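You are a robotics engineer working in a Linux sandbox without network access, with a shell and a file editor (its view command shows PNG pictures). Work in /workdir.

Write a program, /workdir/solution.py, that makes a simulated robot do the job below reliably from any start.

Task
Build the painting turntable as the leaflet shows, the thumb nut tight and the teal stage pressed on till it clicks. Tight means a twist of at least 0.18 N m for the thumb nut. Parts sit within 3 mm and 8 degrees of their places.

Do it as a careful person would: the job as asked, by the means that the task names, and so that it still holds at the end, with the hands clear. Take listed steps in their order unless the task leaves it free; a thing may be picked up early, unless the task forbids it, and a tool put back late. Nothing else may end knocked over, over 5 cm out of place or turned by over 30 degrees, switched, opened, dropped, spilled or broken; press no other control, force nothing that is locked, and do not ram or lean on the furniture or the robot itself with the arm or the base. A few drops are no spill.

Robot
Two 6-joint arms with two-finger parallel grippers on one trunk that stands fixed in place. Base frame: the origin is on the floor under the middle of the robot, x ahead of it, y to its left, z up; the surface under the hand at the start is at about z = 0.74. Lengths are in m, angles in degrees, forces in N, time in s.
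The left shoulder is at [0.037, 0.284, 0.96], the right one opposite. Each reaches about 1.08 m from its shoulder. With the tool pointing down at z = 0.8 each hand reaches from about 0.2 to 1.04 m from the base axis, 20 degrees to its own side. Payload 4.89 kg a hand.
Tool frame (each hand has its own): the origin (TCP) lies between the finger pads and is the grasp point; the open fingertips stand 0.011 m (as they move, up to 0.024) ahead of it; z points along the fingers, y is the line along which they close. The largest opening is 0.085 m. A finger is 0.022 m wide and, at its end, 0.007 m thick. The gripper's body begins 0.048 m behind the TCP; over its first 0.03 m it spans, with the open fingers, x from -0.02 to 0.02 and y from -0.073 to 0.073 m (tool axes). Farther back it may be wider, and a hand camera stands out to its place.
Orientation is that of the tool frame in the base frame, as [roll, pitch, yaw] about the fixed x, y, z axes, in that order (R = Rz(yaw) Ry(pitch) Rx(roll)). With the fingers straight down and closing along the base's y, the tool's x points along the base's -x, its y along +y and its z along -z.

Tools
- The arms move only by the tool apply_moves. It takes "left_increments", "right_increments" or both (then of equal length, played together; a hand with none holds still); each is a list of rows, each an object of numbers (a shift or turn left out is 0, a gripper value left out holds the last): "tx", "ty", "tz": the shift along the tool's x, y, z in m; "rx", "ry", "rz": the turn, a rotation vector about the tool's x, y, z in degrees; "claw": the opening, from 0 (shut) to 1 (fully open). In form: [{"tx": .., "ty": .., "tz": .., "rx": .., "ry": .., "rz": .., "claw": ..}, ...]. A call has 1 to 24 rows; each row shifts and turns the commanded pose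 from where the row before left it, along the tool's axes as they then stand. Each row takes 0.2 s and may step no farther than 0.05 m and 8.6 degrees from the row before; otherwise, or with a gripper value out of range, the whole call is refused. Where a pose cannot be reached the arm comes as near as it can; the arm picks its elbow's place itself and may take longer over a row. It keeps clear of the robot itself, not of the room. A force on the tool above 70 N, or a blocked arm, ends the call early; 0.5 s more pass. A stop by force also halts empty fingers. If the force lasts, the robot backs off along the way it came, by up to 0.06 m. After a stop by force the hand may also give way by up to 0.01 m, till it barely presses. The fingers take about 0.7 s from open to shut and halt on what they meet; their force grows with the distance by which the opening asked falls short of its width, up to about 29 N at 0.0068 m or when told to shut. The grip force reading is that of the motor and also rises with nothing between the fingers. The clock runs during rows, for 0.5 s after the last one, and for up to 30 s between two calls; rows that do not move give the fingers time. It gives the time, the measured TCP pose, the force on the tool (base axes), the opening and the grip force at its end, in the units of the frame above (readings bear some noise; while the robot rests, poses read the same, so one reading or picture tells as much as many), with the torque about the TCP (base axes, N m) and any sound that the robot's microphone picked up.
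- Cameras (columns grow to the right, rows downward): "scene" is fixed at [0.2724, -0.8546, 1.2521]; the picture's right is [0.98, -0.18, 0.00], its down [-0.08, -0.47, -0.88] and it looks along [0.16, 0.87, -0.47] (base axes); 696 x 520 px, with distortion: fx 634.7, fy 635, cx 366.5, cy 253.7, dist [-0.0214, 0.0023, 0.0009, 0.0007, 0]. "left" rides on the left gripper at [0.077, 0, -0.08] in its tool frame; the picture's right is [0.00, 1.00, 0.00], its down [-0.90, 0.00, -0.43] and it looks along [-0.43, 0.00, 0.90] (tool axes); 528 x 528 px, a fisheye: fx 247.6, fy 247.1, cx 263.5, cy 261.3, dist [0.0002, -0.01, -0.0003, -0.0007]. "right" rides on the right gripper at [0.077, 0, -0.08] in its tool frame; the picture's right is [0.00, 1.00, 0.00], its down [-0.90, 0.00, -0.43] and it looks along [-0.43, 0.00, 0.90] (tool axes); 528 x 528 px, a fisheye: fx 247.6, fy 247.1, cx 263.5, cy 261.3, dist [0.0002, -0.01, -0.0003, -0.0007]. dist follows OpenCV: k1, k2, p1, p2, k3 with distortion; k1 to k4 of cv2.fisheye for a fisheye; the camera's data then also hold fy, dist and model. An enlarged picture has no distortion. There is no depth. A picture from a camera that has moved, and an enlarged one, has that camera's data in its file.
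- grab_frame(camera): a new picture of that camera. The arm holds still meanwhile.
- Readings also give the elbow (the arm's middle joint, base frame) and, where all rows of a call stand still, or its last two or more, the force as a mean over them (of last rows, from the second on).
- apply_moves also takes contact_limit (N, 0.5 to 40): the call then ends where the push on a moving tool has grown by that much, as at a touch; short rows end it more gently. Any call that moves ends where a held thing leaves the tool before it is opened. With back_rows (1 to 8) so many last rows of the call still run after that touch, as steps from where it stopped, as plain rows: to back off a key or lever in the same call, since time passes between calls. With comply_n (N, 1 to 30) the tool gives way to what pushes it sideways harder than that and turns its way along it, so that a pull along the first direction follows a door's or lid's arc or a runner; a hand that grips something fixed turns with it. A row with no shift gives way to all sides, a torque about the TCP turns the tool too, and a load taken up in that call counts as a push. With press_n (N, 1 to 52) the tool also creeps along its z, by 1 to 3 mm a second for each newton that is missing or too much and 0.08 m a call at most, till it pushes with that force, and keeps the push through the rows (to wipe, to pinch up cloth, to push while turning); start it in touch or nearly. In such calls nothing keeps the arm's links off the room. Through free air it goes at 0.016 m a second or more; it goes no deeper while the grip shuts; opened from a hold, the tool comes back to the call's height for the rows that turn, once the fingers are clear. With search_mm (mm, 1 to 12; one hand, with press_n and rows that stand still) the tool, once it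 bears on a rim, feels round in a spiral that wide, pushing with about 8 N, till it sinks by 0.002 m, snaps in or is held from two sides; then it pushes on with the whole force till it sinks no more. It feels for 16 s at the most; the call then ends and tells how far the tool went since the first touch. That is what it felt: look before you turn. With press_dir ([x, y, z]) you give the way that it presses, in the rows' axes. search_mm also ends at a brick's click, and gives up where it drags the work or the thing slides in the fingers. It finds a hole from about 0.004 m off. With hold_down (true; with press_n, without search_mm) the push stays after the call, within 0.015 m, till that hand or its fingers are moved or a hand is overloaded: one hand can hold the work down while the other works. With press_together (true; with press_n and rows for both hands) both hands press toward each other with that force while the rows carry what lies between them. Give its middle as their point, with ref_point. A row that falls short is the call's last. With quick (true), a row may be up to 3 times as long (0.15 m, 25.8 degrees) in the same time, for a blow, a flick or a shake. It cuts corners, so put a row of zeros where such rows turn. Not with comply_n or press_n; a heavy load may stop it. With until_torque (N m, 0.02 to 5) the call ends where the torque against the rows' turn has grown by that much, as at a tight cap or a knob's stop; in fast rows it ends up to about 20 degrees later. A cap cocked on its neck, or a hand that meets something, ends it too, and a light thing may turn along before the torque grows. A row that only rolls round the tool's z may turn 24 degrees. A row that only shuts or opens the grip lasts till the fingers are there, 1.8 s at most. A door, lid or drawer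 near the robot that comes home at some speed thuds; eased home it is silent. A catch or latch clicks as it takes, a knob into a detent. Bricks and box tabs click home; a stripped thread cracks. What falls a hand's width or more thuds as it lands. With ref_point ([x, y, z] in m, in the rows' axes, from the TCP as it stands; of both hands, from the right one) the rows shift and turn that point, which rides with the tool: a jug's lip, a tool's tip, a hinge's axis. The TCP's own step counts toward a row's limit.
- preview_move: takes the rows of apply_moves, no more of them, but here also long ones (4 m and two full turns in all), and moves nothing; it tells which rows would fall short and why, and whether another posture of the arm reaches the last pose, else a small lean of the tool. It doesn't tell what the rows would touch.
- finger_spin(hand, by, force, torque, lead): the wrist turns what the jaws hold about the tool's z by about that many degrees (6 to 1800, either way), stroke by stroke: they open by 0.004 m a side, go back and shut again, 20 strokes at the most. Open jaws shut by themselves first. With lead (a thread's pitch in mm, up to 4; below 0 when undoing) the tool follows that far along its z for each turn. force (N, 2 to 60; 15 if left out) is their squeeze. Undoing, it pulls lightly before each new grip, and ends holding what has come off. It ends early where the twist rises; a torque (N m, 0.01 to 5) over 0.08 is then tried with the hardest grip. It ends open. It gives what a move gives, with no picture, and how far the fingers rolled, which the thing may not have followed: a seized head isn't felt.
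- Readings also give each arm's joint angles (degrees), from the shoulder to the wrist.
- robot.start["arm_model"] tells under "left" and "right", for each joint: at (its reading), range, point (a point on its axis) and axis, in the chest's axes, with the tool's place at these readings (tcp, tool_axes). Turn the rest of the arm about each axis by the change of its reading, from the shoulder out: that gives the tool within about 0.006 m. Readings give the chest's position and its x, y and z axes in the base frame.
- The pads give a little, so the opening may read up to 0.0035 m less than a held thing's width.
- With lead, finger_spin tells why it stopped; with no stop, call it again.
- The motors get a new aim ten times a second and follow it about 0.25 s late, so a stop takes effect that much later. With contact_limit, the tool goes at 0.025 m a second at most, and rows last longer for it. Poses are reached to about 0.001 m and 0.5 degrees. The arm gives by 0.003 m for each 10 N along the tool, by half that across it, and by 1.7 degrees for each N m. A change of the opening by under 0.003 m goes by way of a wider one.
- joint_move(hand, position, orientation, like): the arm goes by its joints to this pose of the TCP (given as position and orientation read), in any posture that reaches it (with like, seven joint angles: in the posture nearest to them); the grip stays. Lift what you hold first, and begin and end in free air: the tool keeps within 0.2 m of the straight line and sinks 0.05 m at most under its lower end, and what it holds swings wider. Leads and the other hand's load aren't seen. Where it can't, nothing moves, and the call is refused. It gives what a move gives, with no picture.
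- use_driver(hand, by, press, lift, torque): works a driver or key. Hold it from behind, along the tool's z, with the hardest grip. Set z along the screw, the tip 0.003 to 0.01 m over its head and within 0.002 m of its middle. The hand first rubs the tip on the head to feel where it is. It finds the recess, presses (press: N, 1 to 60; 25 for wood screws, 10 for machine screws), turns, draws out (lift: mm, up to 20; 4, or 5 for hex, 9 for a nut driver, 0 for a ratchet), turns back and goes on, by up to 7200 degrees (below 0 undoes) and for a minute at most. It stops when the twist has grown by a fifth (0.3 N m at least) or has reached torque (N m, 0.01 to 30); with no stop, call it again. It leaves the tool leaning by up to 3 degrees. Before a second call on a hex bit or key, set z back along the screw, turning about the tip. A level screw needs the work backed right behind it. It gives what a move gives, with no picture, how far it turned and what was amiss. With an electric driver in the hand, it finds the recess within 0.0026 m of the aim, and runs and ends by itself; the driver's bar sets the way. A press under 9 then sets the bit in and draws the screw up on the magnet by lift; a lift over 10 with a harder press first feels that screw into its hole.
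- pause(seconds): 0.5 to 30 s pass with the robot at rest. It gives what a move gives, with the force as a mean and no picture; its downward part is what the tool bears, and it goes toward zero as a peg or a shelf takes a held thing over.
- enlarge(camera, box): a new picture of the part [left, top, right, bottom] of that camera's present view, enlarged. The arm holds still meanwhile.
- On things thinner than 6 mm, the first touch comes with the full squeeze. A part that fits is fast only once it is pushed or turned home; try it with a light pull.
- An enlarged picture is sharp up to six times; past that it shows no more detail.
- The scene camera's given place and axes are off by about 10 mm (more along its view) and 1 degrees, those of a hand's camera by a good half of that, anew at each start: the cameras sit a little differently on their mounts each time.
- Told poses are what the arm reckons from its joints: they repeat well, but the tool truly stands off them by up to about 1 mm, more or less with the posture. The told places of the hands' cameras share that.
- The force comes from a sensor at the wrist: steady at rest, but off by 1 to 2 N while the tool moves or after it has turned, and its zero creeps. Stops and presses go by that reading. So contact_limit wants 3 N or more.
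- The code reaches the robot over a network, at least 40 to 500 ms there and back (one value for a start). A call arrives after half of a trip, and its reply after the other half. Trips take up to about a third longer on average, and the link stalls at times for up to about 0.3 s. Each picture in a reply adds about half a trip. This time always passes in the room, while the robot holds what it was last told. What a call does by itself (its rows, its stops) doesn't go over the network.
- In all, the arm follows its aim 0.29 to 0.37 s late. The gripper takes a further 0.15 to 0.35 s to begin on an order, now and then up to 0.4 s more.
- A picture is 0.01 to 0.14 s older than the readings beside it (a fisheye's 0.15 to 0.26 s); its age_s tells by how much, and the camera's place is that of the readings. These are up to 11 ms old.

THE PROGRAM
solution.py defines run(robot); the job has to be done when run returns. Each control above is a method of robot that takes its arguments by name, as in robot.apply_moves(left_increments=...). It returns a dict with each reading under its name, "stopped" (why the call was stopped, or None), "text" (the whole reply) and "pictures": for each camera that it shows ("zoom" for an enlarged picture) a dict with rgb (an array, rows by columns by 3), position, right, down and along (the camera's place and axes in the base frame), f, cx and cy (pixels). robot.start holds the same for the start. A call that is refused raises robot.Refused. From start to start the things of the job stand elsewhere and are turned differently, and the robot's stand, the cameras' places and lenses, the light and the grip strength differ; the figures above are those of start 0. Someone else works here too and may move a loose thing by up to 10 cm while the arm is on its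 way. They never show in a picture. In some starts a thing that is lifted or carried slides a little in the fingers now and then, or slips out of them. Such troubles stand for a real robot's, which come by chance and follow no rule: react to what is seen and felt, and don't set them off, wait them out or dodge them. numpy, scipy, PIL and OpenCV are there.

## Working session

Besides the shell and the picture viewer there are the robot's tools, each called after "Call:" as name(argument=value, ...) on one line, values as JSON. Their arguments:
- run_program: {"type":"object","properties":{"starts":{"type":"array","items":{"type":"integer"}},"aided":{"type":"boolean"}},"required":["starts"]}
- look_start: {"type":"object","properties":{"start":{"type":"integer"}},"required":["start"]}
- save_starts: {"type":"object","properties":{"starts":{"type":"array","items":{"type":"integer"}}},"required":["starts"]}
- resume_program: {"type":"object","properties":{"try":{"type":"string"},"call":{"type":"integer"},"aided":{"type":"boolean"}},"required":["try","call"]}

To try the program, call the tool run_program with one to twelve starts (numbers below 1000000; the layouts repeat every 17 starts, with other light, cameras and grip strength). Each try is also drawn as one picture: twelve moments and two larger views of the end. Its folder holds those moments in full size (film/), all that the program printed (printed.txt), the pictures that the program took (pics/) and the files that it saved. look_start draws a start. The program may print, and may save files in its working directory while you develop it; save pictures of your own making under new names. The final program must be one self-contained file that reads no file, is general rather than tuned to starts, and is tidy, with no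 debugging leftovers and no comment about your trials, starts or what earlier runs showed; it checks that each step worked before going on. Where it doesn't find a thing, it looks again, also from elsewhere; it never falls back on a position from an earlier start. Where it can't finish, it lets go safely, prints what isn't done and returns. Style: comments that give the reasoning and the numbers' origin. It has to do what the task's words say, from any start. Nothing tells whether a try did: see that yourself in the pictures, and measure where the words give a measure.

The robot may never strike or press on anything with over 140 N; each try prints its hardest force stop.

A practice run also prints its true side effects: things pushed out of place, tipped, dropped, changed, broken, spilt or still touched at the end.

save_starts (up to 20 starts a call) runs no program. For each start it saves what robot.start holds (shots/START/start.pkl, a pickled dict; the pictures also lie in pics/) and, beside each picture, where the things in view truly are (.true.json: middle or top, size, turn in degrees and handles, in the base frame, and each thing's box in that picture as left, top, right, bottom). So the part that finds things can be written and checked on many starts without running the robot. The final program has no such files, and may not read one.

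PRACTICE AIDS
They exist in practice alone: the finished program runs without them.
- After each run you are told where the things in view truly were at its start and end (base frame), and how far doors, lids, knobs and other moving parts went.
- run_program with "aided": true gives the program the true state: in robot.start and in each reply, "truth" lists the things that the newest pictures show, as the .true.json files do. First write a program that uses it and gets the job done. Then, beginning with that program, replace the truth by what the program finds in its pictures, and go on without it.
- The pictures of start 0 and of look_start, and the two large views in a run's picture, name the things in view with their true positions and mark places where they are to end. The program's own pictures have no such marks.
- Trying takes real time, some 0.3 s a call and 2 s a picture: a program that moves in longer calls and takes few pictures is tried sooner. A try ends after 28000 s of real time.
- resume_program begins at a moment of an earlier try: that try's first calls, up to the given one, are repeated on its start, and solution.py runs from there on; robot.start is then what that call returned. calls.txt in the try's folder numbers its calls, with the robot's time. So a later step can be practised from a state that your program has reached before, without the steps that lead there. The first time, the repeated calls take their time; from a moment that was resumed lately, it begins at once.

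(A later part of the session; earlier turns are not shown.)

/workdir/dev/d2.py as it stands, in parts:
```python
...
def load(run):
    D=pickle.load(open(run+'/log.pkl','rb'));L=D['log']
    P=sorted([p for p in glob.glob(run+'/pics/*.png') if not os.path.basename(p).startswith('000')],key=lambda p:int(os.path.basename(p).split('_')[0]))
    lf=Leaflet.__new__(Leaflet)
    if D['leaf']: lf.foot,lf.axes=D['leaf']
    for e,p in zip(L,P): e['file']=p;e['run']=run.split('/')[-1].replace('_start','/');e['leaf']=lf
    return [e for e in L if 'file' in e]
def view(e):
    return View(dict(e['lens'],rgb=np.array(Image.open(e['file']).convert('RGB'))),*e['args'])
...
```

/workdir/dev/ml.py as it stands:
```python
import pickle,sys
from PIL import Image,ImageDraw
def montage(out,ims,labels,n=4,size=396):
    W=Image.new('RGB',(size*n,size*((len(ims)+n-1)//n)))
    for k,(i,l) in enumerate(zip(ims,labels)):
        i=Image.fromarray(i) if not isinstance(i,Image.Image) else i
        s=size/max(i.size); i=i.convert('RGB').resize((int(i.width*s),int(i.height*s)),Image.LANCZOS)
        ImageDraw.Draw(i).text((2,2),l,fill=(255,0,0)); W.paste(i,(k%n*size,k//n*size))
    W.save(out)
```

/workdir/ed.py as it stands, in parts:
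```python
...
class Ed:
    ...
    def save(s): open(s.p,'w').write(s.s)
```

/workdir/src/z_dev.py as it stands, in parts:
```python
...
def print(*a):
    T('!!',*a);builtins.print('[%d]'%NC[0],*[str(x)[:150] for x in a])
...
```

Call:
run_program(starts=[38,39,40,41,42,46], aided=true)

```text
start 38: the program ran to its end; ended at 1038 s after 621 calls; force stops 0; side effects: none; picture: runs/018_start38/film.png
truly, at the start (base frame, m): turntable base middle [0.5, -0.043, 0.774], turned 121.0 degrees; ball cage middle [0.544, 0.217, 0.752], turned 105.0 degrees; steel ball middle [0.681, 0.27, 0.753], turned -133.0 degrees; steel ball middle [0.719, 0.185, 0.749], turned 92.0 degrees; steel ball middle [0.741, 0.284, 0.749], turned 172.0 degrees; steel ball middle [0.576, 0.334, 0.753], turned -158.0 degrees; steel ball middle [0.681, 0.204, 0.753], turned 126.0 degrees; steel ball middle [0.673, 0.346, 0.753], turned -122.0 degrees; turntable platter middle [0.619, -0.354, 0.752], turned 19.0 degrees; spindle collar middle [0.724, -0.006, 0.744], turned -101.0 degrees; thumb nut middle [0.391, -0.313, 0.746], turned 170.0 degrees; painting stage middle [0.403, -0.444, 0.764], turned 146.0 degrees; bearing pan middle [0.554, 0.235, 0.745], turned -90.0 degrees; platter pan middle [0.573, -0.33, 0.745], turned -91.0 degrees
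truly, at the end (base frame, m): turntable base middle [0.499, -0.043, 0.774], turned 121.0 degrees; ball cage middle [0.499, -0.043, 0.762], turned 105.0 degrees; steel ball middle [0.486, 0.005, 0.763], turned -166.0 degrees; steel ball middle [0.534, -0.008, 0.763], turned 108.0 degrees; steel ball middle [0.451, -0.031, 0.763], turned 172.0 degrees; steel ball middle [0.512, -0.091, 0.763], turned -123.0 degrees; steel ball middle [0.547, -0.056, 0.763], turned -147.0 degrees; steel ball middle [0.464, -0.079, 0.763], turned -105.0 degrees; turntable platter middle [0.499, -0.043, 0.781], turned -16.0 degrees; spindle collar middle [0.499, -0.043, 0.795], turned -71.0 degrees; painting stage middle [0.499, -0.043, 0.802], turned -46.0 degrees; red air hose middle [0.691, 0.5, 0.751]; platter pan middle [0.573, -0.33, 0.745], turned -91.0 degrees; blue air hose middle [0.726, 0.505, 0.755]
[79] ball: DROP r 307 z 753 tilt 2
[97] ball: DROP r 234 z 753 tilt 56
[254] platter: stopped in row 8 (right hand): the held thing left the tool; the commanded pose is now the measured one
[272] platter: DROP r 245 z 756 tilt 3
[318] collar: DROP r 185 z 744 tilt 0
[366] thumb nut: DROP r 281 z 746 tilt 0
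[514] stage: DROP r 130 z 765 tilt 80
[560] stage: DROP r 100 z 764 tilt 0
[575] stage: it is no longer where it was seen
[620] The turntable is built.
real 1655 sim 1038 pics 164

start 39: the program ran to its end; ended at 851 s after 525 calls; force stops 0; side effects: none; picture: runs/018_start39/film.png
truly, at the start (base frame, m): turntable base middle [0.506, -0.15, 0.774], turned 15.0 degrees; ball cage middle [0.427, 0.159, 0.752], turned 89.0 degrees; steel ball middle [0.53, 0.247, 0.753], turned -111.0 degrees; steel ball middle [0.375, 0.04, 0.753], turned 72.0 degrees; steel ball middle [0.301, -0.147, 0.749], turned 97.0 degrees; steel ball middle [0.64, 0.216, 0.749], turned -136.0 degrees; steel ball middle [0.464, -0.031, 0.749], turned -5.0 degrees; steel ball middle [0.357, -0.117, 0.749], turned -88.0 degrees; turntable platter middle [0.526, -0.454, 0.752], turned 113.0 degrees; spindle collar middle [0.383, -0.213, 0.744], turned 88.0 degrees; thumb nut middle [0.305, -0.359, 0.746], turned 97.0 degrees; painting stage middle [0.291, -0.447, 0.764], turned 97.0 degrees; platter pan middle [0.469, -0.415, 0.745], turned -90.0 degrees; bearing pan middle [0.454, 0.135, 0.745], turned -90.0 degrees; red hose plug middle [0.721, 0.31, 0.785], turned -90.0 degrees; blue hose plug middle [0.721, 0.365, 0.785], turned -90.0 degrees
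truly, at the end (base frame, m): turntable base middle [0.506, -0.15, 0.774], turned 15.0 degrees; ball cage middle [0.506, -0.149, 0.762], turned 160.0 degrees; steel ball middle [0.468, -0.182, 0.763], turned -11.0 degrees; steel ball middle [0.459, -0.133, 0.763], turned 97.0 degrees; steel ball middle [0.515, -0.198, 0.763], turned 174.0 degrees; steel ball middle [0.545, -0.117, 0.763], turned 8.0 degrees; steel ball middle [0.497, -0.1, 0.763], turned -139.0 degrees; turntable platter middle [0.506, -0.15, 0.781], turned -19.0 degrees; spindle collar middle [0.505, -0.149, 0.795], turned 67.0 degrees; thumb nut middle [0.304, -0.357, 0.746], turned 93.0 degrees; painting stage middle [0.291, -0.447, 0.764], turned 97.0 degrees; platter pan middle [0.469, -0.415, 0.745], turned -90.0 degrees; yellow air hose middle [0.613, 0.575, 0.754]; red air hose middle [0.591, 0.4, 0.751]; blue air hose middle [0.626, 0.405, 0.755]; yellow hose plug middle [0.721, 0.535, 0.785], turned -90.0 degrees
[52] cage: DROP r 154 z 762 tilt 9
[113] ball: DROP r 154 z 749 tilt 148
[135] ball: DROP r 146 z 749 tilt 124
[291] platter: DROP r 220 z 752 tilt 0
[343] collar: DROP r 49 z 782 tilt 0
[395] thumb nut: DROP r 288 z 746 tilt 0
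[413] thumb nut: the fingers missed it
[432] thumb nut: the fingers missed it
[522] Stopped: no thumb nut is to be found within reach. Not done: start the thumb nut; tighten the thumb nut; set the stage on the platter; press the stage
real 1196 sim 851 pics 160

start 40: the program ran to its end; ended at 753 s after 423 calls; force stops 0; side effects: none; picture: runs/018_start40/film.png
truly, at the start (base frame, m): turntable base middle [0.595, -0.107, 0.774], turned 167.0 degrees; ball cage middle [0.494, 0.175, 0.752], turned -78.0 degrees; steel ball middle [0.464, 0.026, 0.749], turned -142.0 degrees; steel ball middle [0.694, 0.343, 0.749], turned -107.0 degrees; steel ball middle [0.664, 0.091, 0.753], turned -79.0 degrees; steel ball middle [0.43, -0.057, 0.749], turned -169.0 degrees; steel ball middle [0.6, 0.024, 0.749], turned -116.0 degrees; steel ball middle [0.563, 0.205, 0.753], turned -150.0 degrees; turntable platter middle [0.588, -0.401, 0.752], turned -180.0 degrees; spindle collar middle [0.445, -0.111, 0.744], turned 5.0 degrees; thumb nut middle [0.39, -0.27, 0.746], turned -71.0 degrees; painting stage middle [0.396, -0.441, 0.764], turned 50.0 degrees; red air hose middle [0.691, 0.45, 0.751]; platter pan middle [0.569, -0.365, 0.745], turned -90.0 degrees; red hose plug middle [0.821, 0.36, 0.785], turned -90.0 degrees; blue air hose middle [0.726, 0.455, 0.755]
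truly, at the end (base frame, m): turntable base middle [0.595, -0.107, 0.774], turned 167.0 degrees; ball cage middle [0.595, -0.107, 0.762], turned -14.0 degrees; steel ball middle [0.58, -0.059, 0.763], turned 171.0 degrees; steel ball middle [0.56, -0.143, 0.763], turned -1.0 degrees; steel ball middle [0.629, -0.071, 0.763], turned -12.0 degrees; steel ball middle [0.813, -0.23, 0.749], turned -40.0 degrees; steel ball middle [0.643, -0.119, 0.763], turned -93.0 degrees; steel ball middle [0.546, -0.095, 0.763], turned -150.0 degrees; turntable platter middle [0.588, -0.401, 0.752], turned -180.0 degrees; spindle collar middle [0.445, -0.111, 0.744], turned 5.0 degrees; thumb nut middle [0.39, -0.27, 0.746], turned -71.0 degrees; painting stage middle [0.396, -0.441, 0.764], turned 50.0 degrees; platter pan middle [0.569, -0.365, 0.745], turned -90.0 degrees; red air hose middle [0.691, 0.45, 0.751]; yellow air hose middle [0.713, 0.625, 0.754]; blue air hose middle [0.726, 0.455, 0.755]
[54] cage: DROP r 80 z 761 tilt 12
[101] ball: DROP r 131 z 749 tilt 82
[121] ball: DROP r 131 z 749 tilt 82
[284] ball: it is no longer where it was seen
[298] ball: it is no longer where it was seen
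[319] ball: the hand met something on its way
[420] Stopped: no ball is to be found within reach. Not done: put six balls in the cage; set the platter on the balls; set the collar on the spindle; start 
real 997 sim 753 pics 138

start 41: the program ran to its end; ended at 1162 s after 654 calls; force stops 0; side effects: none; picture: runs/018_start41/film.png
truly, at the start (base frame, m): turntable base middle [0.486, -0.05, 0.774], turned 4.0 degrees; ball cage middle [0.394, 0.225, 0.752], turned -78.0 degrees; steel ball middle [0.553, 0.314, 0.753], turned 122.0 degrees; steel ball middle [0.336, 0.056, 0.749], turned -93.0 degrees; steel ball middle [0.562, 0.096, 0.749], turned -77.0 degrees; steel ball middle [0.528, 0.393, 0.749], turned -9.0 degrees; steel ball middle [0.474, 0.123, 0.753], turned -128.0 degrees; steel ball middle [0.61, 0.059, 0.749], turned -26.0 degrees; turntable platter middle [0.524, -0.305, 0.752], turned -90.0 degrees; spindle collar middle [0.297, -0.11, 0.744], turned -121.0 degrees; thumb nut middle [0.289, -0.188, 0.746], turned 80.0 degrees; painting stage middle [0.348, -0.302, 0.768], turned 15.0 degrees; bearing pan middle [0.454, 0.235, 0.745], turned -90.0 degrees; turntable leaflet middle [0.742, 0.009, 0.873], turned -89.0 degrees; red hose plug middle [0.721, 0.41, 0.785], turned -90.0 degrees; platter pan middle [0.469, -0.315, 0.745], turned -90.0 degrees
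truly, at the end (base frame, m): turntable base middle [0.486, -0.05, 0.774], turned 4.0 degrees; ball cage middle [0.485, -0.049, 0.762], turned -78.0 degrees; steel ball middle [0.448, -0.082, 0.763], turned -157.0 degrees; steel ball middle [0.474, 0.0, 0.763], turned -141.0 degrees; steel ball middle [0.495, -0.098, 0.763], turned 58.0 degrees; steel ball middle [0.532, -0.065, 0.763], turned -26.0 degrees; turntable platter middle [0.485, -0.049, 0.781], turned 180.0 degrees; spindle collar middle [0.485, -0.049, 0.795], turned -127.0 degrees; thumb nut middle [0.486, -0.05, 0.806], turned -172.0 degrees; painting stage middle [0.348, -0.303, 0.768], turned 8.0 degrees; red air hose middle [0.591, 0.5, 0.751]; blue air hose middle [0.625, 0.505, 0.755]; yellow air hose middle [0.613, 0.675, 0.754]; platter pan middle [0.469, -0.315, 0.745], turned -90.0 degrees; blue hose plug middle [0.721, 0.545, 0.785], turned -90.0 degrees; red hose plug middle [0.721, 0.59, 0.785], turned -90.0 degrees
[86] ball: DROP r 165 z 749 tilt 0
[106] ball: DROP r 166 z 749 tilt 0
[287] collar: DROP r 29 z 782 tilt 0
[339] thumb nut: DROP r 243 z 746 tilt 0
[358] thumb nut: it left the fingers
[516] stage: DROP r 289 z 768 tilt 0
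[530] stage: the fingers missed it
[546] stage: the fingers missed it
[565] stage: the fingers missed it
[651] Stopped: no stage is to be found within reach. Not done: set the stage on the platter; press the stage till it clicks.
real 1772 sim 1162 pics 185

start 42: the program ran to its end; ended at 1216 s after 577 calls; force stops 0; side effects: none; picture: runs/018_start42/film.png
truly, at the start (base frame, m): turntable base middle [0.329, -0.033, 0.774], turned 137.0 degrees; ball cage middle [0.355, 0.289, 0.752], turned -81.0 degrees; steel ball middle [0.481, 0.341, 0.753], turned 107.0 degrees; steel ball middle [0.622, 0.3, 0.749], turned 160.0 degrees; steel ball middle [0.467, 0.009, 0.749], turned 136.0 degrees; steel ball middle [0.421, 0.149, 0.753], turned -138.0 degrees; steel ball middle [0.509, 0.022, 0.749], turned -65.0 degrees; steel ball middle [0.237, 0.17, 0.749], turned -15.0 degrees; turntable platter middle [0.442, -0.276, 0.752], turned -178.0 degrees; spindle collar middle [0.28, -0.168, 0.744], turned 101.0 degrees; thumb nut middle [0.245, -0.43, 0.746], turned -89.0 degrees; painting stage middle [0.349, -0.478, 0.764], turned -128.0 degrees; platter pan middle [0.419, -0.315, 0.745], turned -90.0 degrees; red hose plug middle [0.672, 0.41, 0.785], turned -90.0 degrees; turntable leaflet middle [0.723, 0.026, 0.873], turned -77.0 degrees; bearing pan middle [0.405, 0.235, 0.745], turned -90.0 degrees
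truly, at the end (base frame, m): turntable base middle [0.329, -0.033, 0.774], turned 137.0 degrees; ball cage middle [0.329, -0.032, 0.762], turned -77.0 degrees; steel ball middle [0.34, -0.08, 0.763], turned 151.0 degrees; steel ball middle [0.292, -0.067, 0.763], turned -177.0 degrees; steel ball middle [0.378, -0.047, 0.763], turned 119.0 degrees; steel ball middle [0.317, 0.016, 0.763], turned 151.0 degrees; steel ball middle [0.365, 0.002, 0.763], turned -69.0 degrees; turntable platter middle [0.329, -0.032, 0.781], turned 92.0 degrees; spindle collar middle [0.328, -0.033, 0.795], turned 23.0 degrees; thumb nut middle [0.441, -0.274, 0.75], turned -166.0 degrees; painting stage middle [0.349, -0.478, 0.764], turned -128.0 degrees; red air hose middle [0.541, 0.5, 0.751]; blue air hose middle [0.576, 0.505, 0.755]; yellow air hose middle [0.564, 0.675, 0.754]; blue hose plug middle [0.672, 0.545, 0.785], turned -90.0 degrees; red hose plug middle [0.672, 0.59, 0.785], turned -90.0 degrees
[55] cage: DROP r 122 z 761 tilt 2
[124] ball: DROP r 144 z 749 tilt 5
[141] ball: DROP r 144 z 749 tilt 4
[300] platter: DROP r 132 z 763 tilt 6
[350] collar: DROP r 143 z 744 tilt 0
[441] thumb nut: stopped in row 8 (right hand): the held thing left the tool; the commanded pose is now the measured one
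[456] thumb nut: stopped in row 8 (right hand): the held thing left the tool; the commanded pose is now the measured one
[574] Stopped: no thumb nut is to be found within reach. Not done: start the thumb nut; tighten the thumb nut; set the stage on the platter; press the stage
real 1586 sim 1216 pics 164

start 46: the program ran to its end; ended at 1143 s after 689 calls; force stops 0; side effects: none; picture: runs/018_start46/film.png
truly, at the start (base frame, m): turntable base middle [0.602, -0.086, 0.774], turned -84.0 degrees; ball cage middle [0.483, 0.189, 0.752], turned 26.0 degrees; steel ball middle [0.639, 0.151, 0.753], turned -113.0 degrees; steel ball middle [0.743, 0.198, 0.749], turned 91.0 degrees; steel ball middle [0.561, -0.207, 0.749], turned 12.0 degrees; steel ball middle [0.641, 0.085, 0.753], turned 47.0 degrees; steel ball middle [0.437, 0.102, 0.753], turned -121.0 degrees; steel ball middle [0.469, 0.013, 0.749], turned -119.0 degrees; turntable platter middle [0.629, -0.363, 0.752], turned -89.0 degrees; spindle collar middle [0.68, -0.204, 0.744], turned -163.0 degrees; thumb nut middle [0.394, -0.427, 0.746], turned 16.0 degrees; painting stage middle [0.506, -0.322, 0.768], turned 2.0 degrees; platter pan middle [0.574, -0.374, 0.745], turned -89.0 degrees; bearing pan middle [0.554, 0.185, 0.745], turned -90.0 degrees; turntable leaflet middle [0.868, -0.064, 0.873], turned -90.0 degrees; red air hose middle [0.691, 0.45, 0.751]
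truly, at the end (base frame, m): turntable base middle [0.602, -0.087, 0.774], turned -84.0 degrees; ball cage middle [0.601, -0.088, 0.762], turned 46.0 degrees; steel ball middle [0.566, -0.123, 0.763], turned -19.0 degrees; steel ball middle [0.615, -0.135, 0.763], turned 45.0 degrees; steel ball middle [0.636, -0.052, 0.763], turned 29.0 degrees; steel ball middle [0.552, -0.076, 0.763], turned 127.0 degrees; steel ball middle [0.649, -0.1, 0.763], turned -126.0 degrees; steel ball middle [0.587, -0.04, 0.763], turned -174.0 degrees; turntable platter middle [0.602, -0.087, 0.781], turned -126.0 degrees; spindle collar middle [0.602, -0.087, 0.795], turned -79.0 degrees; thumb nut middle [0.602, -0.087, 0.806], turned -2.0 degrees; painting stage middle [0.481, -0.04, 0.765], turned 42.0 degrees; platter pan middle [0.574, -0.374, 0.745], turned -89.0 degrees; red air hose middle [0.691, 0.45, 0.751]; blue air hose middle [0.726, 0.455, 0.755]
[54] cage: DROP r 300 z 752 tilt 0
[103] ball: DROP r 121 z 749 tilt 148
[123] ball: DROP r 110 z 749 tilt 117
[265] platter: it is no longer where it was seen
[288] platter: DROP r 235 z 756 tilt 3
[333] collar: DROP r 103 z 744 tilt 0
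[384] thumb nut: DROP r 133 z 746 tilt 0
[537] stage: DROP r 129 z 765 tilt 80
[559] stage: the fingers missed it
[574] stage: the fingers missed it
[589] stage: the fingers missed it
[686] Stopped: no stage is to be found within reach. Not done: set the stage on the platter; press the stage till it clicks.
real 1819 sim 1143 pics 198
```

```bash
cd /workdir; echo == 39; awk -F'[][ ]' '$2>=390 && $2<=450' runs/018_start39/trace.txt | cut -c1-210 | head -60; echo == 41; awk -F'[][ ]' '$2>=514 && $2<=570' runs/018_start41/trace.txt | cut -c1-210 | head -50
```

```text
== 39
[390 638] align [0.3 0.4 0.2]
[391 641] lower False short -0.1 F [-0.3  0.8  0.3] 
[392 643] fingers 0.0 -> 28.1 F [-0.1  0.7  0.4] T 0.03 z 768.4 G 23.7
[393 643]   stop None heard thud
[394 647] fingers 0.0 -> 0.0 F [-0.9 -0.4  0. ] T -0.02 z 875.0 G 19.5
[395 647] !! thumb nut: DROP r 288 z 746 tilt 0
[397 650] fingers 10.0 -> 9.9 F [-0.4 -0.2 -0.2] T -0.01 z 875.0 G 0.1
[400 654]   fit watch_base platter  sup 1.00 [ 505.4 -150.8  772.8]  d [ 0.1 -0.2 -0.2] err [-0.6 -0.8  0.3] tilt 0
[401 654]   fit on_spindle thumb nut  sup 0.10 [ 498.6 -150.2  807.5]  d [-6.8  0.6  4. ] err [194.6 206.8  67.5] tilt 0
[401 654] on_spindle thumb nut None
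[403 657]   fit pick_out thumb nut sc 1.00 sup 0.83 [ 303.8 -359.   733. ]  d [ 0.4 -1.7 -9. ] err [-0.2 -2.  -7. ] tilt 0
[405 660]   fit pick_out thumb nut sc 1.00 sup 0.92 [ 304.2 -357.5  739.7]  d [ 0.9  0.1 -2.3] err [ 0.2 -0.5 -0.3] tilt 0
[405 660] stand_up thumb nut [ 305.2 -357.7  746.7] [ -2.1 -19.9  -0. ]
[411 669] align [66.8 20.7  0.4]
[412 674] lower False short 0.8 F [ 0.4 -0.4  0.4] 
[413 676] fingers 0.0 -> 0.0 F [ 0.5 -0.2  0.2] T 0.02 z 772.8 G 18.9
[413 676] !! thumb nut: the fingers missed it
[415 679] fingers 10.0 -> 9.9 F [ 0.4 -0.3  0. ] T 0.01 z 772.8 G 0.1
[419 685]   fit watch_base platter  sup 1.00 [ 505.1 -150.7  773. ]  d [-0.3  0.1  0. ] err [-0.9 -0.7  0.5] tilt 0
[420 685]   fit on_spindle thumb nut  sup 0.10 [ 498.3 -149.7  808.1]  d [-6.8  1.   4.6] err [194.3 207.3  68.1] tilt 0
[420 685] on_spindle thumb nut None
[422 688]   fit pick_out thumb nut sc 1.00 sup 0.84 [ 303.8 -358.7  733.2]  d [ 0.2 -1.5 -8.8] err [-0.2 -1.7 -6.8] tilt 0
[424 690]   fit pick_out thumb nut sc 1.00 sup 0.92 [ 304.3 -357.2  739.6]  d [ 0.2  0.  -2.4] err [ 0.3 -0.2 -0.4] tilt 0
[424 690] stand_up thumb nut [ 305.2 -357.7  746.7] [ -4.2 -19.6  -0. ]
[430 700] align [65.3 20.8  0.1]
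[431 705] lower False short -0.5 F [ 0.5 -0.3  0. ] 
[432 707] fingers 0.0 -> 0.0 F [ 0.2 -0.3  0.8] T 0.00 z 771.5 G 19.0
[432 707] !! thumb nut: the fingers missed it
[434 710] fingers 10.0 -> 9.9 F [ 0.4 -0.4  0.3] T -0.01 z 771.5 G 0.0
[438 716]   fit watch_base platter  sup 1.00 [ 505.5 -150.7  773.1]  d [ 0.4 -0.   0.1] err [-0.5 -0.7  0.6] tilt 0
[439 716]   fit on_spindle thumb nut  sup 0.11 [ 500.9 -150.1  802.7]  d [-4.7  0.6 -0.8] err [196.9 206.9  62.7] tilt 0
[439 716] on_spindle thumb nut None
[441 719]   fit pick_out thumb nut sc 1.00 sup 0.84 [ 303.9 -358.8  733.4]  d [ 0.2 -1.4 -8.6] err [-0.1 -1.8 -6.6] tilt 0
[449 731]   fit pick_out thumb nut sc 1.00 sup 0.71 [ 303.7 -358.2  737.8]  d [-0.3 -1.1 -4.2] err [-0.3 -1.2 -2.2] tilt 0
== 41
[515 915] fingers 0.0 -> 0.0 F [-0.1 -0.3 -0.3] T -0.02 z 874.3 G 25.0
[516 915] !! stage: DROP r 289 z 768 tilt 0
[518 919] fingers 10.0 -> 10.0 F [-0.2 -0.1  0. ] T -0.02 z 874.3 G 0.1
[521 923]   fit watch_base platter  sup 1.00 [485.2 -49.6 773.3]  d [0.1 0.1 0.3] err [ 0.2 -0.6  0.8] tilt 0
[522 923]   fit on_spindle stage  sup 0.04 [487.9 -44.9 781.1]  d [2.7 4.7 2.3] err [139.9 259.1  37.1] tilt 0
[522 923] on_spindle stage None
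[524 926]   fit pick_out stage sc 0.99 sup 0.94 [ 348.5 -304.7  741.6]  d [ 0.5 -0.2 -0.4] err [ 0.5 -0.7 -2.4] tilt 0
[526 929]   fit pick_out stage sc 0.96 sup 0.88 [ 348.1 -303.9  743.2]  d [0.7 0.3 1.2] err [ 0.1  0.1 -0.8] tilt 0
[526 929] stand_up stage [ 356.1 -304.9  747.7] [ -1.6 -14.9  -0. ]
[528 935] align [0.5 0.4 0.3]
[529 940] lower False short 0.4 F [ 0.  -0.1 -0.1] 
[530 942] fingers 0.0 -> 55.3 F [-0.4  0.1  0.3] T 0.00 z 777.8 G 30.9
[530 942] !! stage: the fingers missed it
[532 945] fingers 65.3 -> 65.3 F [-0.5 -0.2  0.3] T 0.00 z 777.8 G 0.1
[536 951]   fit watch_base platter  sup 1.00 [485.  -49.4 773. ]  d [-0.2  0.2 -0. ] err [ 0.  -0.4  0.5] tilt 0
[537 951]   fit on_spindle stage  sup 0.03 [488.6 -47.3 779.2]  d [3.6 2.1 0.4] err [140.6 255.7  35.2] tilt 0
[537 951] on_spindle stage None
[539 955]   fit pick_out stage sc 0.99 sup 0.96 [ 348.7 -303.6  741.6]  d [ 0.3 -0.7 -0.4] err [ 0.7 -0.6 -2.4] tilt 0
[541 958]   fit pick_out stage sc 0.96 sup 0.88 [ 348.2 -303.   743. ]  d [0.4 0.3 1. ] err [ 0.2 -0.  -1. ] tilt 0
[541 958] stand_up stage [ 356.  -303.   747.7] [ -0. -15.  -0.]
[544 965] align [ 0.2 -0.1 -0.2]
[545 970] lower False short -0.4 F [-0.1 -0.4  0. ] 
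[546 972] fingers 0.0 -> 54.8 F [-0.3  0.  -0.4] T 0.00 z 777.1 G 30.9
[546 972] !! stage: the fingers missed it
[548 975] fingers 64.8 -> 65.3 F [ 0.2  0.3 -0.3] T -0.01 z 777.0 G 0.0
[552 981]   fit watch_base platter  sup 1.00 [485.3 -49.6 773.1]  d [ 0.3 -0.1  0.1] err [ 0.3 -0.6  0.6] tilt 0
[553 981]   fit on_spindle stage  sup 0.03 [487.4 -46.4 781.6]  d [2.1 3.2 2.8] err [139.4 256.6  37.6] tilt 0
[553 981] on_spindle stage None
[555 984]   fit pick_out stage sc 0.99 sup 0.91 [ 348.5 -302.8  742.1]  d [0.  0.1 0.1] err [ 0.5  0.2 -1.9] tilt 0
[557 986]   fit pick_out stage sc 0.99 sup 0.96 [ 348.3 -302.9  742. ]  d [0.4 0.4 0. ] err [ 0.3  0.1 -2. ] tilt 0
[559 989]   fit pick_out stage sc 0.99 sup 0.97 [ 348.4 -302.7  741.4]  d [ 0.9  0.5 -0.6] err [ 0.4  0.3 -2.6] tilt 0
[561 992]   fit pick_out stage sc 0.98 sup 0.93 [ 348.  -302.4  743. ]  d [ 0.7 -0.1  1. ] err [ 0.   0.6 -1. ] tilt 0
[561 992] stand_up stage [ 355.3 -307.7  747.7] [ -7.5 -13.   -0. ]
[563 998] align [ 0.7 -0.1  0.4]
[564 1003] lower False short 0.8 F [ 0.   0.  -0.4] 
[565 1006] fingers 0.0 -> 55.3 F [-0.6  0.2  2.9] T 0.00 z 778.2 G 30.6
[565 1006] !! stage: the fingers missed it
[567 1009] fingers 65.3 -> 65.5 F [ 0.5  0.3 -0.1] T -0.02 z 777.6 G 0.0
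```

```bash
cd /workdir && echo == 42; awk -F'[][ ]' '$2>=385 && $2<=480' runs/018_start42/trace.txt | cut -c1-210 | head -70; echo == 46; awk -F'[][ ]' '$2>=535 && $2<=592' runs/018_start46/trace.txt | cut -c1-210 | head -40
```

```text
== 42
[386 802]   fit watch_base platter  sup 1.00 [328.8 -32.2 772.9]  d [ 0.   0.2 -0.1] err [-0.2 -0.2  0.4] tilt 0
[387 802]   fit watch_load collar  sup 0.90 [330.1 -31.6 843.8]  d [ 0.2 -0.   0.2] err [0.1 0.4 0.3] tilt 0
[393 812] align [-0.2  0.3  0.1]
[394 812]   stop stopped in row 5 (right hand): the force on the tool changed by as much as was asked; the commanded pose now l heard None
[394 814] lower True short 19.0 F [0.1 0.3 0.6] load-axis [ 0.3  0.4 17. ]
[397 818]   fit watch_base platter  sup 1.00 [328.8 -32.6 773.1]  d [-0.  -0.4  0.1] err [-0.2 -0.6  0.6] tilt 0
[398 818]   fit watch_load collar  sup 0.90 [329.  -32.2 844.4]  d [ 0.2 -0.   0.2] err [ 0.  -0.2 -0.1] tilt 1
[404 828] align [ 0.1 -0.9  0.5]
[405 828]   stop stopped in row 13 (right hand): the force on the tool changed by as much as was asked; the commanded pose now  heard None
[405 832] lower True short 2.1 F [ 0.2 -0.3  1. ] load-axis [-0.2 -0.3  0.1]
[406 834] fingers 32.0 -> 32.5 F [-0.1 -0.1  0.6] T 0.01 z 815.6 G 0.1
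[410 840]   fit watch_base platter  sup 1.00 [328.8 -32.1 773. ]  d [0.1 0.5 0. ] err [-0.2 -0.1  0.5] tilt 0
[411 840]   fit on_spindle collar  sup 0.94 [328.6 -32.7 790.8]  d [-0.3 -0.6  0.3] err [0.6 0.3 0.3] tilt 2
[411 840] on_spindle collar 0.7908268775503243
[413 845]   fit pick_out thumb nut sc 1.00 sup 0.72 [ 244.5 -430.8  735.4]  d [-0.9 -1.  -6.6] err [-0.5 -0.8 -4.6] tilt 0
[415 848]   fit pick_out thumb nut sc 1.00 sup 0.79 [ 245.2 -429.7  738.2]  d [ 0.3 -0.  -3.8] err [ 0.2  0.3 -1.8] tilt 0
[415 848] grips right thumb nut [(30, 32, -6), (10, 28, -6), (-10, 28, -6)]
[418 856]   fit measure_closely thumb nut  sup 0.97 [ 245.4 -430.   738.3]  d [ 0.6 -0.4 -3.7] err [ 0.4 -0.  -1.7] tilt 0
[420 860] align [ 0.4 -0.1  0.8]
[421 863] lower False short -0.0 F [ 0.   0.1 -0.5] 
[422 865] fingers 0.0 -> 28.0 F [ 0.2 -0.2 -1. ] T -0.03 z 769.0 G 30.4
[426 880] lower False short 1.0 F [-0.5 -0.1  1.2] load-axis [ 112.3 -243.4  -55.8]
[427 882] fingers 38.0 -> 38.1 F [0.2 0.  0. ] T -0.02 z 771.9 G 0.1
[428 884] fingers 42.0 -> 42.0 F [0.1 0.1 0.2] T -0.02 z 772.0 G 0.0
[431 888]   fit pick_out thumb nut sc 1.00 sup 0.78 [ 442.2 -276.1  737.5]  d [ 1.1 -0.6 -4.5] err [ 1.2 -1.1 -6.5] tilt 0
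[433 892]   fit pick_out thumb nut sc 1.00 sup 0.95 [ 441.6 -275.7  742.7]  d [-0.   0.2  0.7] err [ 0.6 -0.7 -1.3] tilt 0
[433 892] grips right thumb nut [(0, 0, 0), (20, 0, 0), (-20, 0, 0)]
[436 898]   fit measure_closely thumb nut  sup 0.99 [ 441.6 -275.6  743.4]  d [-0.3  0.1  1.4] err [ 0.6 -0.6 -0.6] tilt 0
[438 902] align [-0.4 -0.2 -0.4]
[439 905] lower False short 0.1 F [0.6 0.4 0.3] 
[440 908] fingers 0.0 -> 28.0 F [0.1 0.  0.5] T 0.00 z 771.1 G 30.6
[441 908]   stop stopped in row 8 (right hand): the held thing left the tool; the commanded pose is now the measured one heard None
[441 910] !! thumb nut: stopped in row 8 (right hand): the held thing left the tool; the commanded pose is now the measured one
[443 914] fingers 10.0 -> 10.1 F [-0.6  0.4 -0.2] T -0.02 z 872.7 G 0.0
[446 918]   fit watch_base platter  sup 1.00 [328.7 -32.6 772.9]  d [-0.1 -0.5 -0.1] err [-0.3 -0.6  0.4] tilt 0
[447 918]   fit on_spindle thumb nut  sup 0.07 [333.  -35.6 797.1]  d [ 4.3 -3.  -6.4] err [-108.   240.4   53.1] tilt 0
[447 918] on_spindle thumb nut None
[449 923]   fit pick_out thumb nut sc 1.00 sup 0.75 [ 442.6 -276.8  737.5]  d [ 1.5 -0.6 -4.5] err [ 1.6 -0.8 -6.5] tilt 0
[451 926]   fit pick_out thumb nut sc 1.00 sup 0.95 [ 442.  -276.4  742.7]  d [0.1 0.3 0.7] err [ 1.  -0.4 -1.3] tilt 0
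[451 926] stand_up thumb nut [ 439.3 -275.2  746.7] [11.8 16.2 -0. ]
[453 937] align [0.1 0.2 0.2]
[454 942] lower False short 0.1 F [-0.2  0.3  0. ] 
[455 944] fingers 0.0 -> 27.6 F [-0.7  0.2  0.2] T -0.02 z 772.2 G 30.9
[456 944]   stop stopped in row 8 (right hand): the held thing left the tool; the commanded pose is now the measured one heard None
[456 947] !! thumb nut: stopped in row 8 (right hand): the held thing left the tool; the commanded pose is now the measured one
[458 950] fingers 10.0 -> 10.1 F [-0.2 -0.1 -0.3] T -0.02 z 875.1 G 0.1
[461 958]   fit watch_base platter  sup 1.00 [328.7 -32.3 773.1]  d [-0.   0.3  0.1] err [-0.3 -0.3  0.6] tilt 0
[462 958]   fit on_spindle thumb nut  sup 0.07 [325.2 -30.7 797. ]  d [-3.6  1.6 -6.5] err [-126.8  221.3   45. ] tilt 90
[462 958] on_spindle thumb nut None
[464 962]   fit pick_out thumb nut sc 0.60 sup 0.13 [ 453.2 -257.3  732.8]  d [-0.1 -4.7 -9.2] err [  1.2  -5.3 -19.2] tilt 90
[466 965]   fit pick_out thumb nut sc 0.67 sup 0.22 [ 457.1 -253.3  717.5]  d [  4.   -2.8 -24.5] err [  5.1  -1.3 -34.5] tilt 90
[468 968]   fit pick_out thumb nut sc 0.62 sup 0.27 [ 461.  -252.1  729.9]  d [  5.2  -0.4 -12.1] err [  9.   -0.1 -22.1] tilt 90
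[468 968] stand_up thumb nut [ 455.1 -245.9  755.7] [ 85.6 -27.8  -0. ]
[470 977] align [ 0.2 -0.4 -0.9]
[471 982] lower False short 1.1 F [-0.5  0.2 -0.1] 
[472 984] fingers 0.0 -> 28.0 F [-0.4  0.2 -0.2] T 0.00 z 775.5 G 30.9
[477 999]   stop stopped in row 13 (right hand): the force on the tool changed by as much as was asked; the commanded pose now  heard None
[477 1002] lower True short 3.7 F [-0.2 -0.1  0.4] load-axis [ 113.6 -243.6  -53.1]
[478 1004] fingers 38.0 -> 38.1 F [-0.4  0.1 -0.1] T -0.06 z 768.8 G 0.1
[479 1006] fingers 42.0 -> 42.0 F [0.  0.  0.1] T -0.03 z 768.8 G 0.1
== 46
[536 880] fingers 0.0 -> 0.0 F [-0.1 -0.6 -0.7] T -0.01 z 886.3 G 33.6
[537 880] !! stage: DROP r 129 z 765 tilt 80
[539 884] fingers 10.0 -> 10.1 F [-0.1 -0.6 -0.9] T 0.00 z 886.3 G 0.0
[542 887]   fit watch_base platter  sup 1.00 [602.4 -86.9 772.9]  d [ 0.8  0.5 -0.1] err [0.4 0.1 0.4] tilt 0
[543 887]   fit on_spindle stage  sup 0.06 [603.6 -86.2 781.8]  d [1.2 0.7 3. ] err [121.6 -46.2  40.8] tilt 80
[543 887] on_spindle stage None
[551 896]   fit pick_out stage sc 0.81 sup 0.10 [479.2 -41.7 737.3]  d [ 2.3  3.6 -4.7] err [-2.8 -1.7 -3.7] tilt 80
[553 898]   fit pick_out stage sc 0.81 sup 0.08 [481.5 -40.6 736.7]  d [ 4.   1.4 -5.3] err [-0.5 -0.6 -4.3] tilt 80
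[555 901]   fit pick_out stage sc 0.78 sup 0.19 [475.7 -41.9 745. ]  d [-4.7 -1.9  3. ] err [-6.3 -1.9  4. ] tilt 80
[555 901] stand_up stage [488.2 -40.4 790. ] [  -0. -180.   -0.]
[557 906] align [0.4 0.  0.2]
[558 911] lower False short 0.1 F [ 0.1 -0.1 -0.3] 
[559 913] fingers 0.0 -> 50.4 F [ 0.4 -0.1 -0.2] T -0.01 z 794.9 G 42.4
[559 913] !! stage: the fingers missed it
[561 916] fingers 60.4 -> 60.8 F [-0.1  0.1 -0.5] T -0.01 z 794.9 G 0.0
[565 921]   fit watch_base platter  sup 1.00 [602.3 -87.1 773.1]  d [-0.1 -0.2  0.1] err [ 0.3 -0.1  0.6] tilt 0
[566 921]   fit on_spindle stage  sup 0.06 [604.  -89.4 778. ]  d [ 1.8 -2.3 -0.8] err [123.  -49.4  37. ] tilt 80
[566 921] on_spindle stage None
[568 923]   fit pick_out stage sc 0.81 sup 0.12 [479.5 -37.6 743.5]  d [ 2.  -0.8  1.5] err [-1.5  2.4  2.5] tilt 80
[570 926]   fit pick_out stage sc 0.78 sup 0.19 [476.7 -40.  742.8]  d [-3.  -0.9  0.8] err [-4.3  0.   1.8] tilt 80
[570 926] stand_up stage [487.5 -39.7 790. ] [  -0. -180.   -0.]
[572 931] align [0.1 0.6 0.4]
[573 936] lower False short 0.2 F [-0.5 -0.4  0.5] 
[574 938] fingers 0.0 -> 50.0 F [-0.3 -0.4  0.1] T 0.02 z 794.9 G 42.4
[574 938] !! stage: the fingers missed it
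[576 941] fingers 60.0 -> 60.5 F [-0.3 -0.5  0. ] T 0.02 z 794.9 G 0.1
[580 946]   fit watch_base platter  sup 1.00 [602.2 -86.9 772.9]  d [-0.1  0.2 -0.1] err [0.2 0.1 0.4] tilt 0
[581 946]   fit on_spindle stage  sup 0.06 [603.6 -91.9 783.6]  d [ 1.4 -5.1  4.8] err [122.6 -52.9  42.6] tilt 80
[581 946] on_spindle stage None
[583 949]   fit pick_out stage sc 0.81 sup 0.12 [478.5 -35.8 747.3]  d [1.  0.3 5.3] err [-2.5  3.2  6.3] tilt 80
[585 951]   fit pick_out stage sc 0.78 sup 0.21 [474.8 -39.6 745.5]  d [-4.6 -0.7  3.5] err [-6.2 -0.6  4.5] tilt 80
[585 951] stand_up stage [487.7 -39.1 790. ] [  -0. -180.   -0.]
[587 956] align [-0.2 -0.4  0.1]
[588 961] lower False short -0.1 F [-0.4  0.2  0. ] 
[589 963] fingers 0.0 -> 50.0 F [ 0.3  0.1 -0.3] T 0.00 z 794.8 G 43.0
[589 963] !! stage: the fingers missed it
[591 967] fingers 60.0 -> 60.5 F [ 0.   0.1 -0.3] T 0.00 z 794.8 G 0.1
```

```bash
cd /workdir && echo == 40; awk -F'[][ ]' '$2>=255 && $2<=325' runs/018_start40/trace.txt | cut -c1-190 | head -50; grep read_survey runs/018_start40/trace.txt | cut -c1-500; cat dev/d2.py | head -50; cat dev/t_fall.py
```

```text
== 40
[269 443]   fit pick_out ball sc 0.96 sup 0.50 [ 813.9 -230.9  734.7]  d [ 1.7 -0.6 -7.3] err [ 0.9 -0.9 -4.8] tilt 17
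[271 445]   fit pick_out ball sc 0.95 sup 0.46 [ 807.8 -231.9  745. ]  d [-4.5 -1.6  3. ] err [-5.2 -1.9  5.5] tilt 17
[274 453]   fit pick_out ball sc 0.91 sup 0.96 [ 813.4 -230.5  740.1]  d [ 1.8  0.5 -1.9] err [ 0.4 -0.5  0.6] tilt 17
[274 453] grips right ball [(80, 0, -6), (-80, 0, 6), (60, 0, -6)]
[277 460]   fit measure_closely ball  sup 1.00 [ 813.5 -230.   739.5]  d [ 0.8  0.5 -2.5] err [0.5 0.  0. ] tilt 17
[279 463] align [ 0.6  0.1 -0.6]
[280 463]   stop stopped in row 4 (right hand): the force on the tool changed by as much as was asked; the commanded pose now l heard None
[280 464] lower True short 17.9 F [ 0.  -0.2  0.2] 
[284 475]   fit measure_closely ball  sup 0.17 [ 812.9 -234.3  740. ]  d [-0.5 -4.  -0. ] err [-0.1 -4.3  0.5] tilt 17
[284 475] !! ball: it is no longer where it was seen
[286 478] fingers 43.2 -> 43.1 F [ 0.1 -0.1 -0.1] T 0.01 z 801.0 G 0.0
[290 488]   fit watch_base base  sup 0.80 [ 595.4 -107.8  739.7]  d [ 0.3 -1.  -0.3] err [ 0.4 -0.8 -0.3] tilt 0
[290 488]   fit watch_cage cage  sup 0.52 [ 594.8 -107.6  754.4] [  0.    0.  -13.5] d [-0.7  0.2  0.4] err [-0.2 -0.6  0.9] tilt 0
[290 488]   pockets [1, 1, 1, 1, 1, 0]
[292 491]   fit pick_out ball sc 0.69 sup 0.44 [ 809.4 -230.6  743.3]  d [-2.   1.2  1.3] err [-3.6 -0.6  3.8] tilt 17
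[295 499]   fit pick_out ball sc 0.92 sup 0.94 [ 813.3 -230.3  739.7]  d [ 0.4  0.8 -2.3] err [ 0.3 -0.3  0.2] tilt 17
[295 499] grips right ball [(80, 0, -6), (-80, 0, 6), (60, 0, -6)]
[298 506]   fit measure_closely ball  sup 0.17 [ 810.4 -227.5  742.9]  d [-2.1  2.9  0.9] err [-2.6  2.5  3.4] tilt 17
[298 506] !! ball: it is no longer where it was seen
[300 509] fingers 43.2 -> 43.1 F [-0.1  0.1  0. ] T 0.01 z 803.3 G 0.1
[304 519]   fit watch_base base  sup 0.80 [ 595.6 -107.9  739.6]  d [ 0.2 -0.1 -0.4] err [ 0.6 -0.9 -0.4] tilt 0
[304 519]   fit watch_cage cage  sup 0.52 [ 595.  -107.7  754.2] [  0.    0.  -13.5] d [-0.6  0.1  0.2] err [-0.  -0.7  0.7] tilt 0
[304 519]   pockets [1, 1, 1, 1, 1, 0]
[306 522]   fit pick_out ball sc 0.68 sup 0.46 [ 811.2 -230.8  740.8]  d [-1.1  1.  -1.2] err [-1.8 -0.8  1.3] tilt 17
[309 530]   fit pick_out ball sc 0.92 sup 0.98 [ 813.4 -230.5  739.8]  d [ 1.1  0.6 -2.2] err [ 0.4 -0.5  0.3] tilt 17
[309 530] grips right ball [(90, 0, -6), (-80, 0, 6), (70, 0, -6)]
[312 537]   fit measure_closely ball  sup 1.00 [ 813.4 -230.2  739.8]  d [ 0.8  0.3 -2.2] err [ 0.4 -0.2  0.3] tilt 17
[315 540] align [ 0.5  0.2 -0.2]
[316 540]   stop stopped in row 7 (right hand): the force on the tool changed by as much as was asked; the commanded pose now l heard None
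[316 542] lower True short 12.2 F [-0.8 -0.1  0.4] 
[319 545]   stop stopped in row 4 (right hand): the force on the tool changed by as much as was asked; the commanded pose now l heard None
[319 549] !! ball: the hand met something on its way
[321 552] fingers 43.2 -> 43.1 F [ 0.1 -0.2  0. ] T 0.01 z 803.6 G 0.0
[325 561]   fit watch_base base  sup 0.79 [ 595.8 -107.7  739.5]  d [ 0.1  0.1 -0.5] err [ 0.8 -0.7 -0.5] tilt 0
[325 561]   fit watch_cage cage  sup 0.52 [ 595.1 -107.6  754.2] [  0.    0.  -13.5] d [-0.6  0.1  0.2] err [ 0.1 -0.6  0.7] tilt 0
[325 561]   pockets [1, 1, 1, 1, 1, 0]
[12 14] read_survey front 0.691 {'base': [(0.59, -0.11)]}
[38 66] read_survey front 0.705 {'base': [(0.59, -0.11)], 'cage': [(0.49, 0.17)], 'ball': [(0.46, 0.03), (0.6, 0.02), (0.69, 0.34), (0.43, -0.06), (0.56, 0.2), (0.66, 0.09), (0.87, 0.38), (0.74, 0.08)], 'platter': [(0.59, -0.4), (0.77, 0.29), (0.67, -0.16)], 'collar': [(0.44, -0.11), (0.92, 0.48), (0.19, -0.02)], 'thumb nut': [(0.39, -0.27), (0.76, 0.6), (0.72, 0.58)], 'stage': [(0.4, -0.44), (0.76, -0.1), (0.76, -0.1)]}
import pickle,glob,sys,os,numpy as np
sys.path.insert(0,'/workdir/dev')
from ml import montage
from PIL import Image
exec(''.join(open(f).read() for f in sorted(glob.glob('/workdir/src/[a-y]_*.py'))))
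np.set_printoptions(precision=2,suppress=True,linewidth=200)
PARTS={p.name:p for p in(BASE,CAGE,BALL,PLATTER,COLLAR,NUT,STAGE)}
def runs(*pat): return sorted(r for p in pat for r in glob.glob(f'/workdir/runs/{p}*') if os.path.exists(r+'/log.pkl'))
def load(run):
    D=pickle.load(open(run+'/log.pkl','rb'));L=D['log']
    P=sorted([p for p in glob.glob(run+'/pics/*.png') if not os.path.basename(p).startswith('000')],key=lambda p:int(os.path.basename(p).split('_')[0]))
    lf=Leaflet.__new__(Leaflet)
    if D['leaf']: lf.foot,lf.axes=D['leaf']
    for e,p in zip(L,P): e['file']=p;e['run']=run.split('/')[-1].replace('_start','/');e['leaf']=lf
    return [e for e in L if 'file' in e]
def view(e):
    return View(dict(e['lens'],rgb=np.array(Image.open(e['file']).convert('RGB'))),*e['args'])
def truth(e,part):
    n={'thumb nut':'nut'}.get(part.name,part.name)
    return [np.array([*t['centre'][:2],t['foot_top_z'][0] if n!='ball' else t['centre'][2]-.009,0,0,t['yaw'] if n=='cage' else 0]) for t in e['truth'] or [] if t['name'].split()[-1]==n]
def draw(v,part=None,pose=None,k=2,im=None):
    if im is None: im=cv2.resize(np.array(v.lens['rgb']),None,fx=k,fy=k,interpolation=cv2.INTER_CUBIC)
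    if part is not None:
        e=Outline(v,part,pose).find_edges(.0007);P=v.project(posed(e.local,pose));ok=e.found.copy();ok[ok]=abs(e.misses(pose))<.4
        for p,o in zip(P,ok): cv2.circle(im,tuple(int(x) for x in (p+.5)*k),2,(0,255,0) if o else (255,0,0),-1)
    return im
import sys,time; sys.path.insert(0,'/workdir/dev')
from d2 import *
for s,c,p in((22,354,NUT),(23,485,STAGE),(43,585,STAGE),(44,505,STAGE),(22,354,COLLAR)):
    o=[];t0=time.time()
    for e in [e for e in load('/workdir/runs/017_start%d'%s) if e['call']>c and e['tag']=='look_down'][:18]:
        v=view(e);L=v.lens;h,w=v.rgb.shape[:2]
        d=np.array([(w/2-L['cx'])/L['f'],(h/2-L['cy'])/L['f'],1])@(v.axes@spin(v.mount[3:])@CAMERA_AXES.T).T
        place=v.behind(v.eye+d,TABLE)
        t=[t for t in e['truth'] if t['name'].split()[-1]==p.name.split()[-1]]
        for ov,q in fallen(v,p,around(place,.16),BENCH):
            c_=posed(UP*p.height/2,q);er=(c_-t[0]['centre'])*1e3 if t else np.array([999.])
            o.append('%.2f/%.0f/%.0f %s'%(ov,norm(q[3:]),np.degrees(np.arctan2(q[3],-q[4])),er.round() if norm(er)<20 else 'F'))
    print(s,p.name,'%.1fs'%(time.time()-t0),' | '.join(o))
for s,c in((32,346),(29,255)):
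    for e in [e for e in load('/workdir/runs/017_start%d'%s) if e['call']>c and e['tag']=='look_down'][:5]:
        v=view(e);n,g,k,p,su=e['fits'][0]
        for i in range(2):
            p,s2=fit(v,PLATTER,p,reach=6*MM,rise=.01,tilt=6);print(s,'%.2f %.2f'%(su,s2),p[:3]*1e3,p[3:],end=' ')
        print()
```

```bash
cd /workdir && cat > dev/t_f2.py <<'E'
import sys,time; sys.path.insert(0,'/workdir/dev')
from d2 import *
ims=[]
for r,cs in (('018_start46',(553,555,570)),('018_start38',range(515,560)),('018_start40',(274,277,284)),('018_start42',(468,))):
    L=load('/workdir/runs/'+r)
    for e in L:
        if e['call'] in cs and (len(cs)<5 or e['tag']=='fetch'):
            ims.append(cv2.resize(np.array(view(e).lens['rgb']),(330,330)));print(r,e['call'],e['tag'])
while len(ims)%4: ims.append(0*ims[0])
Image.fromarray(np.vstack([np.hstack(ims[i:i+4]) for i in range(0,len(ims),4)])).save('/tmp/f2.png')
E
python3 dev/t_f2.py; grep -n "stand_up" runs/018_start38/trace.txt;  awk -F'[][ ]' '$2>=560 && $2<=592' runs/018_start38/trace.txt | cut -c1-190 | head -24
```

```text
018_start46 553 look_down
018_start46 555 fetch
018_start46 570 fetch
018_start38 534 fetch
018_start38 550 fetch
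018_start40 274 fetch
018_start40 277 measure_closely
018_start40 284 measure_closely
018_start42 468 fetch
399:[534 895] stand_up stage [454.5  55.1 763.7] [-69.3 -40.   -0. ]
[560 955] !! stage: DROP r 100 z 764 tilt 0
[562 958] fingers 10.0 -> 10.1 F [ 0.6 -0.5 -0.5] T -0.01 z 892.0 G 0.1
[565 960]   fit watch_base platter  sup 0.96 [498.9 -42.3 772.9]  d [-0.7  0.1 -0.1] err [-0.1 -0.3  0.4] tilt 0
[566 960]   fit on_spindle stage  sup 0.07 [505.5 -47.6 773.1]  d [ 6.6 -5.3 -5.7] err [-35.5  85.4  33.1] tilt 0
[566 960] on_spindle stage None
[568 963]   fit pick_out stage sc 0.99 sup 0.71 [ 541.3 -132.5  737.9]  d [ 2.  -1.4 -4.1] err [ 0.3  0.5 -2.1] tilt 0
[570 965]   fit pick_out stage sc 0.99 sup 0.94 [ 541.3 -131.9  738.1]  d [ 1.8  0.7 -3.9] err [ 0.3  1.1 -1.9] tilt 0
[572 967]   fit pick_out stage sc 0.99 sup 0.94 [ 541.3 -132.5  739.6]  d [ 2.   0.3 -2.4] err [ 0.3  0.5 -0.4] tilt 0
[572 967] grips right stage [(0, 0, 0), (-20, 0, 0), (20, 0, 0)]
[575 972]   fit measure_closely stage  sup 0.02 [ 546.  -133.1  739.4]  d [ 5.6 -0.6 -2.6] err [-73.   -6.1  -0.6] tilt 0
[575 972] !! stage: it is no longer where it was seen
[577 975] fingers 80.6 -> 81.4 F [ 0.4 -0.1  0.3] T 0.01 z 825.5 G 0.1
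[581 980]   fit watch_base platter  sup 1.00 [498.8 -42.5 772.9]  d [-0.1 -0.2 -0.1] err [-0.2 -0.5  0.4] tilt 0
[582 980]   fit on_spindle stage  sup 0.06 [504.9 -47.9 775.1]  d [ 6.2 -5.4 -3.7] err [-114.1   79.1   35.1] tilt 0
[582 980] on_spindle stage None
[584 982]   fit pick_out stage sc 0.93 sup 0.78 [ 619.9 -126.7  737.5]  d [ 3.5 -1.  -4.5] err [ 0.9  0.3 -2.5] tilt 0
[586 984]   fit pick_out stage sc 0.99 sup 0.99 [ 620.  -126.5  737.7]  d [ 1.2  0.8 -4.3] err [ 1.   0.5 -2.3] tilt 0
[588 987]   fit pick_out stage sc 0.99 sup 0.96 [ 619.5 -126.9  739.1]  d [ 2.5 -0.2 -2.9] err [ 0.5  0.1 -0.9] tilt 0
[588 987] grips right stage [(0, 0, 0), (-20, 0, 0), (20, 0, 0)]
[591 992]   fit measure_closely stage  sup 0.98 [ 619.4 -127.1  739.5]  d [ 1.  -0.2 -2.5] err [ 0.4 -0.1 -0.5] tilt 0
[592 993] align [-0.6 -0.   0.2]
```

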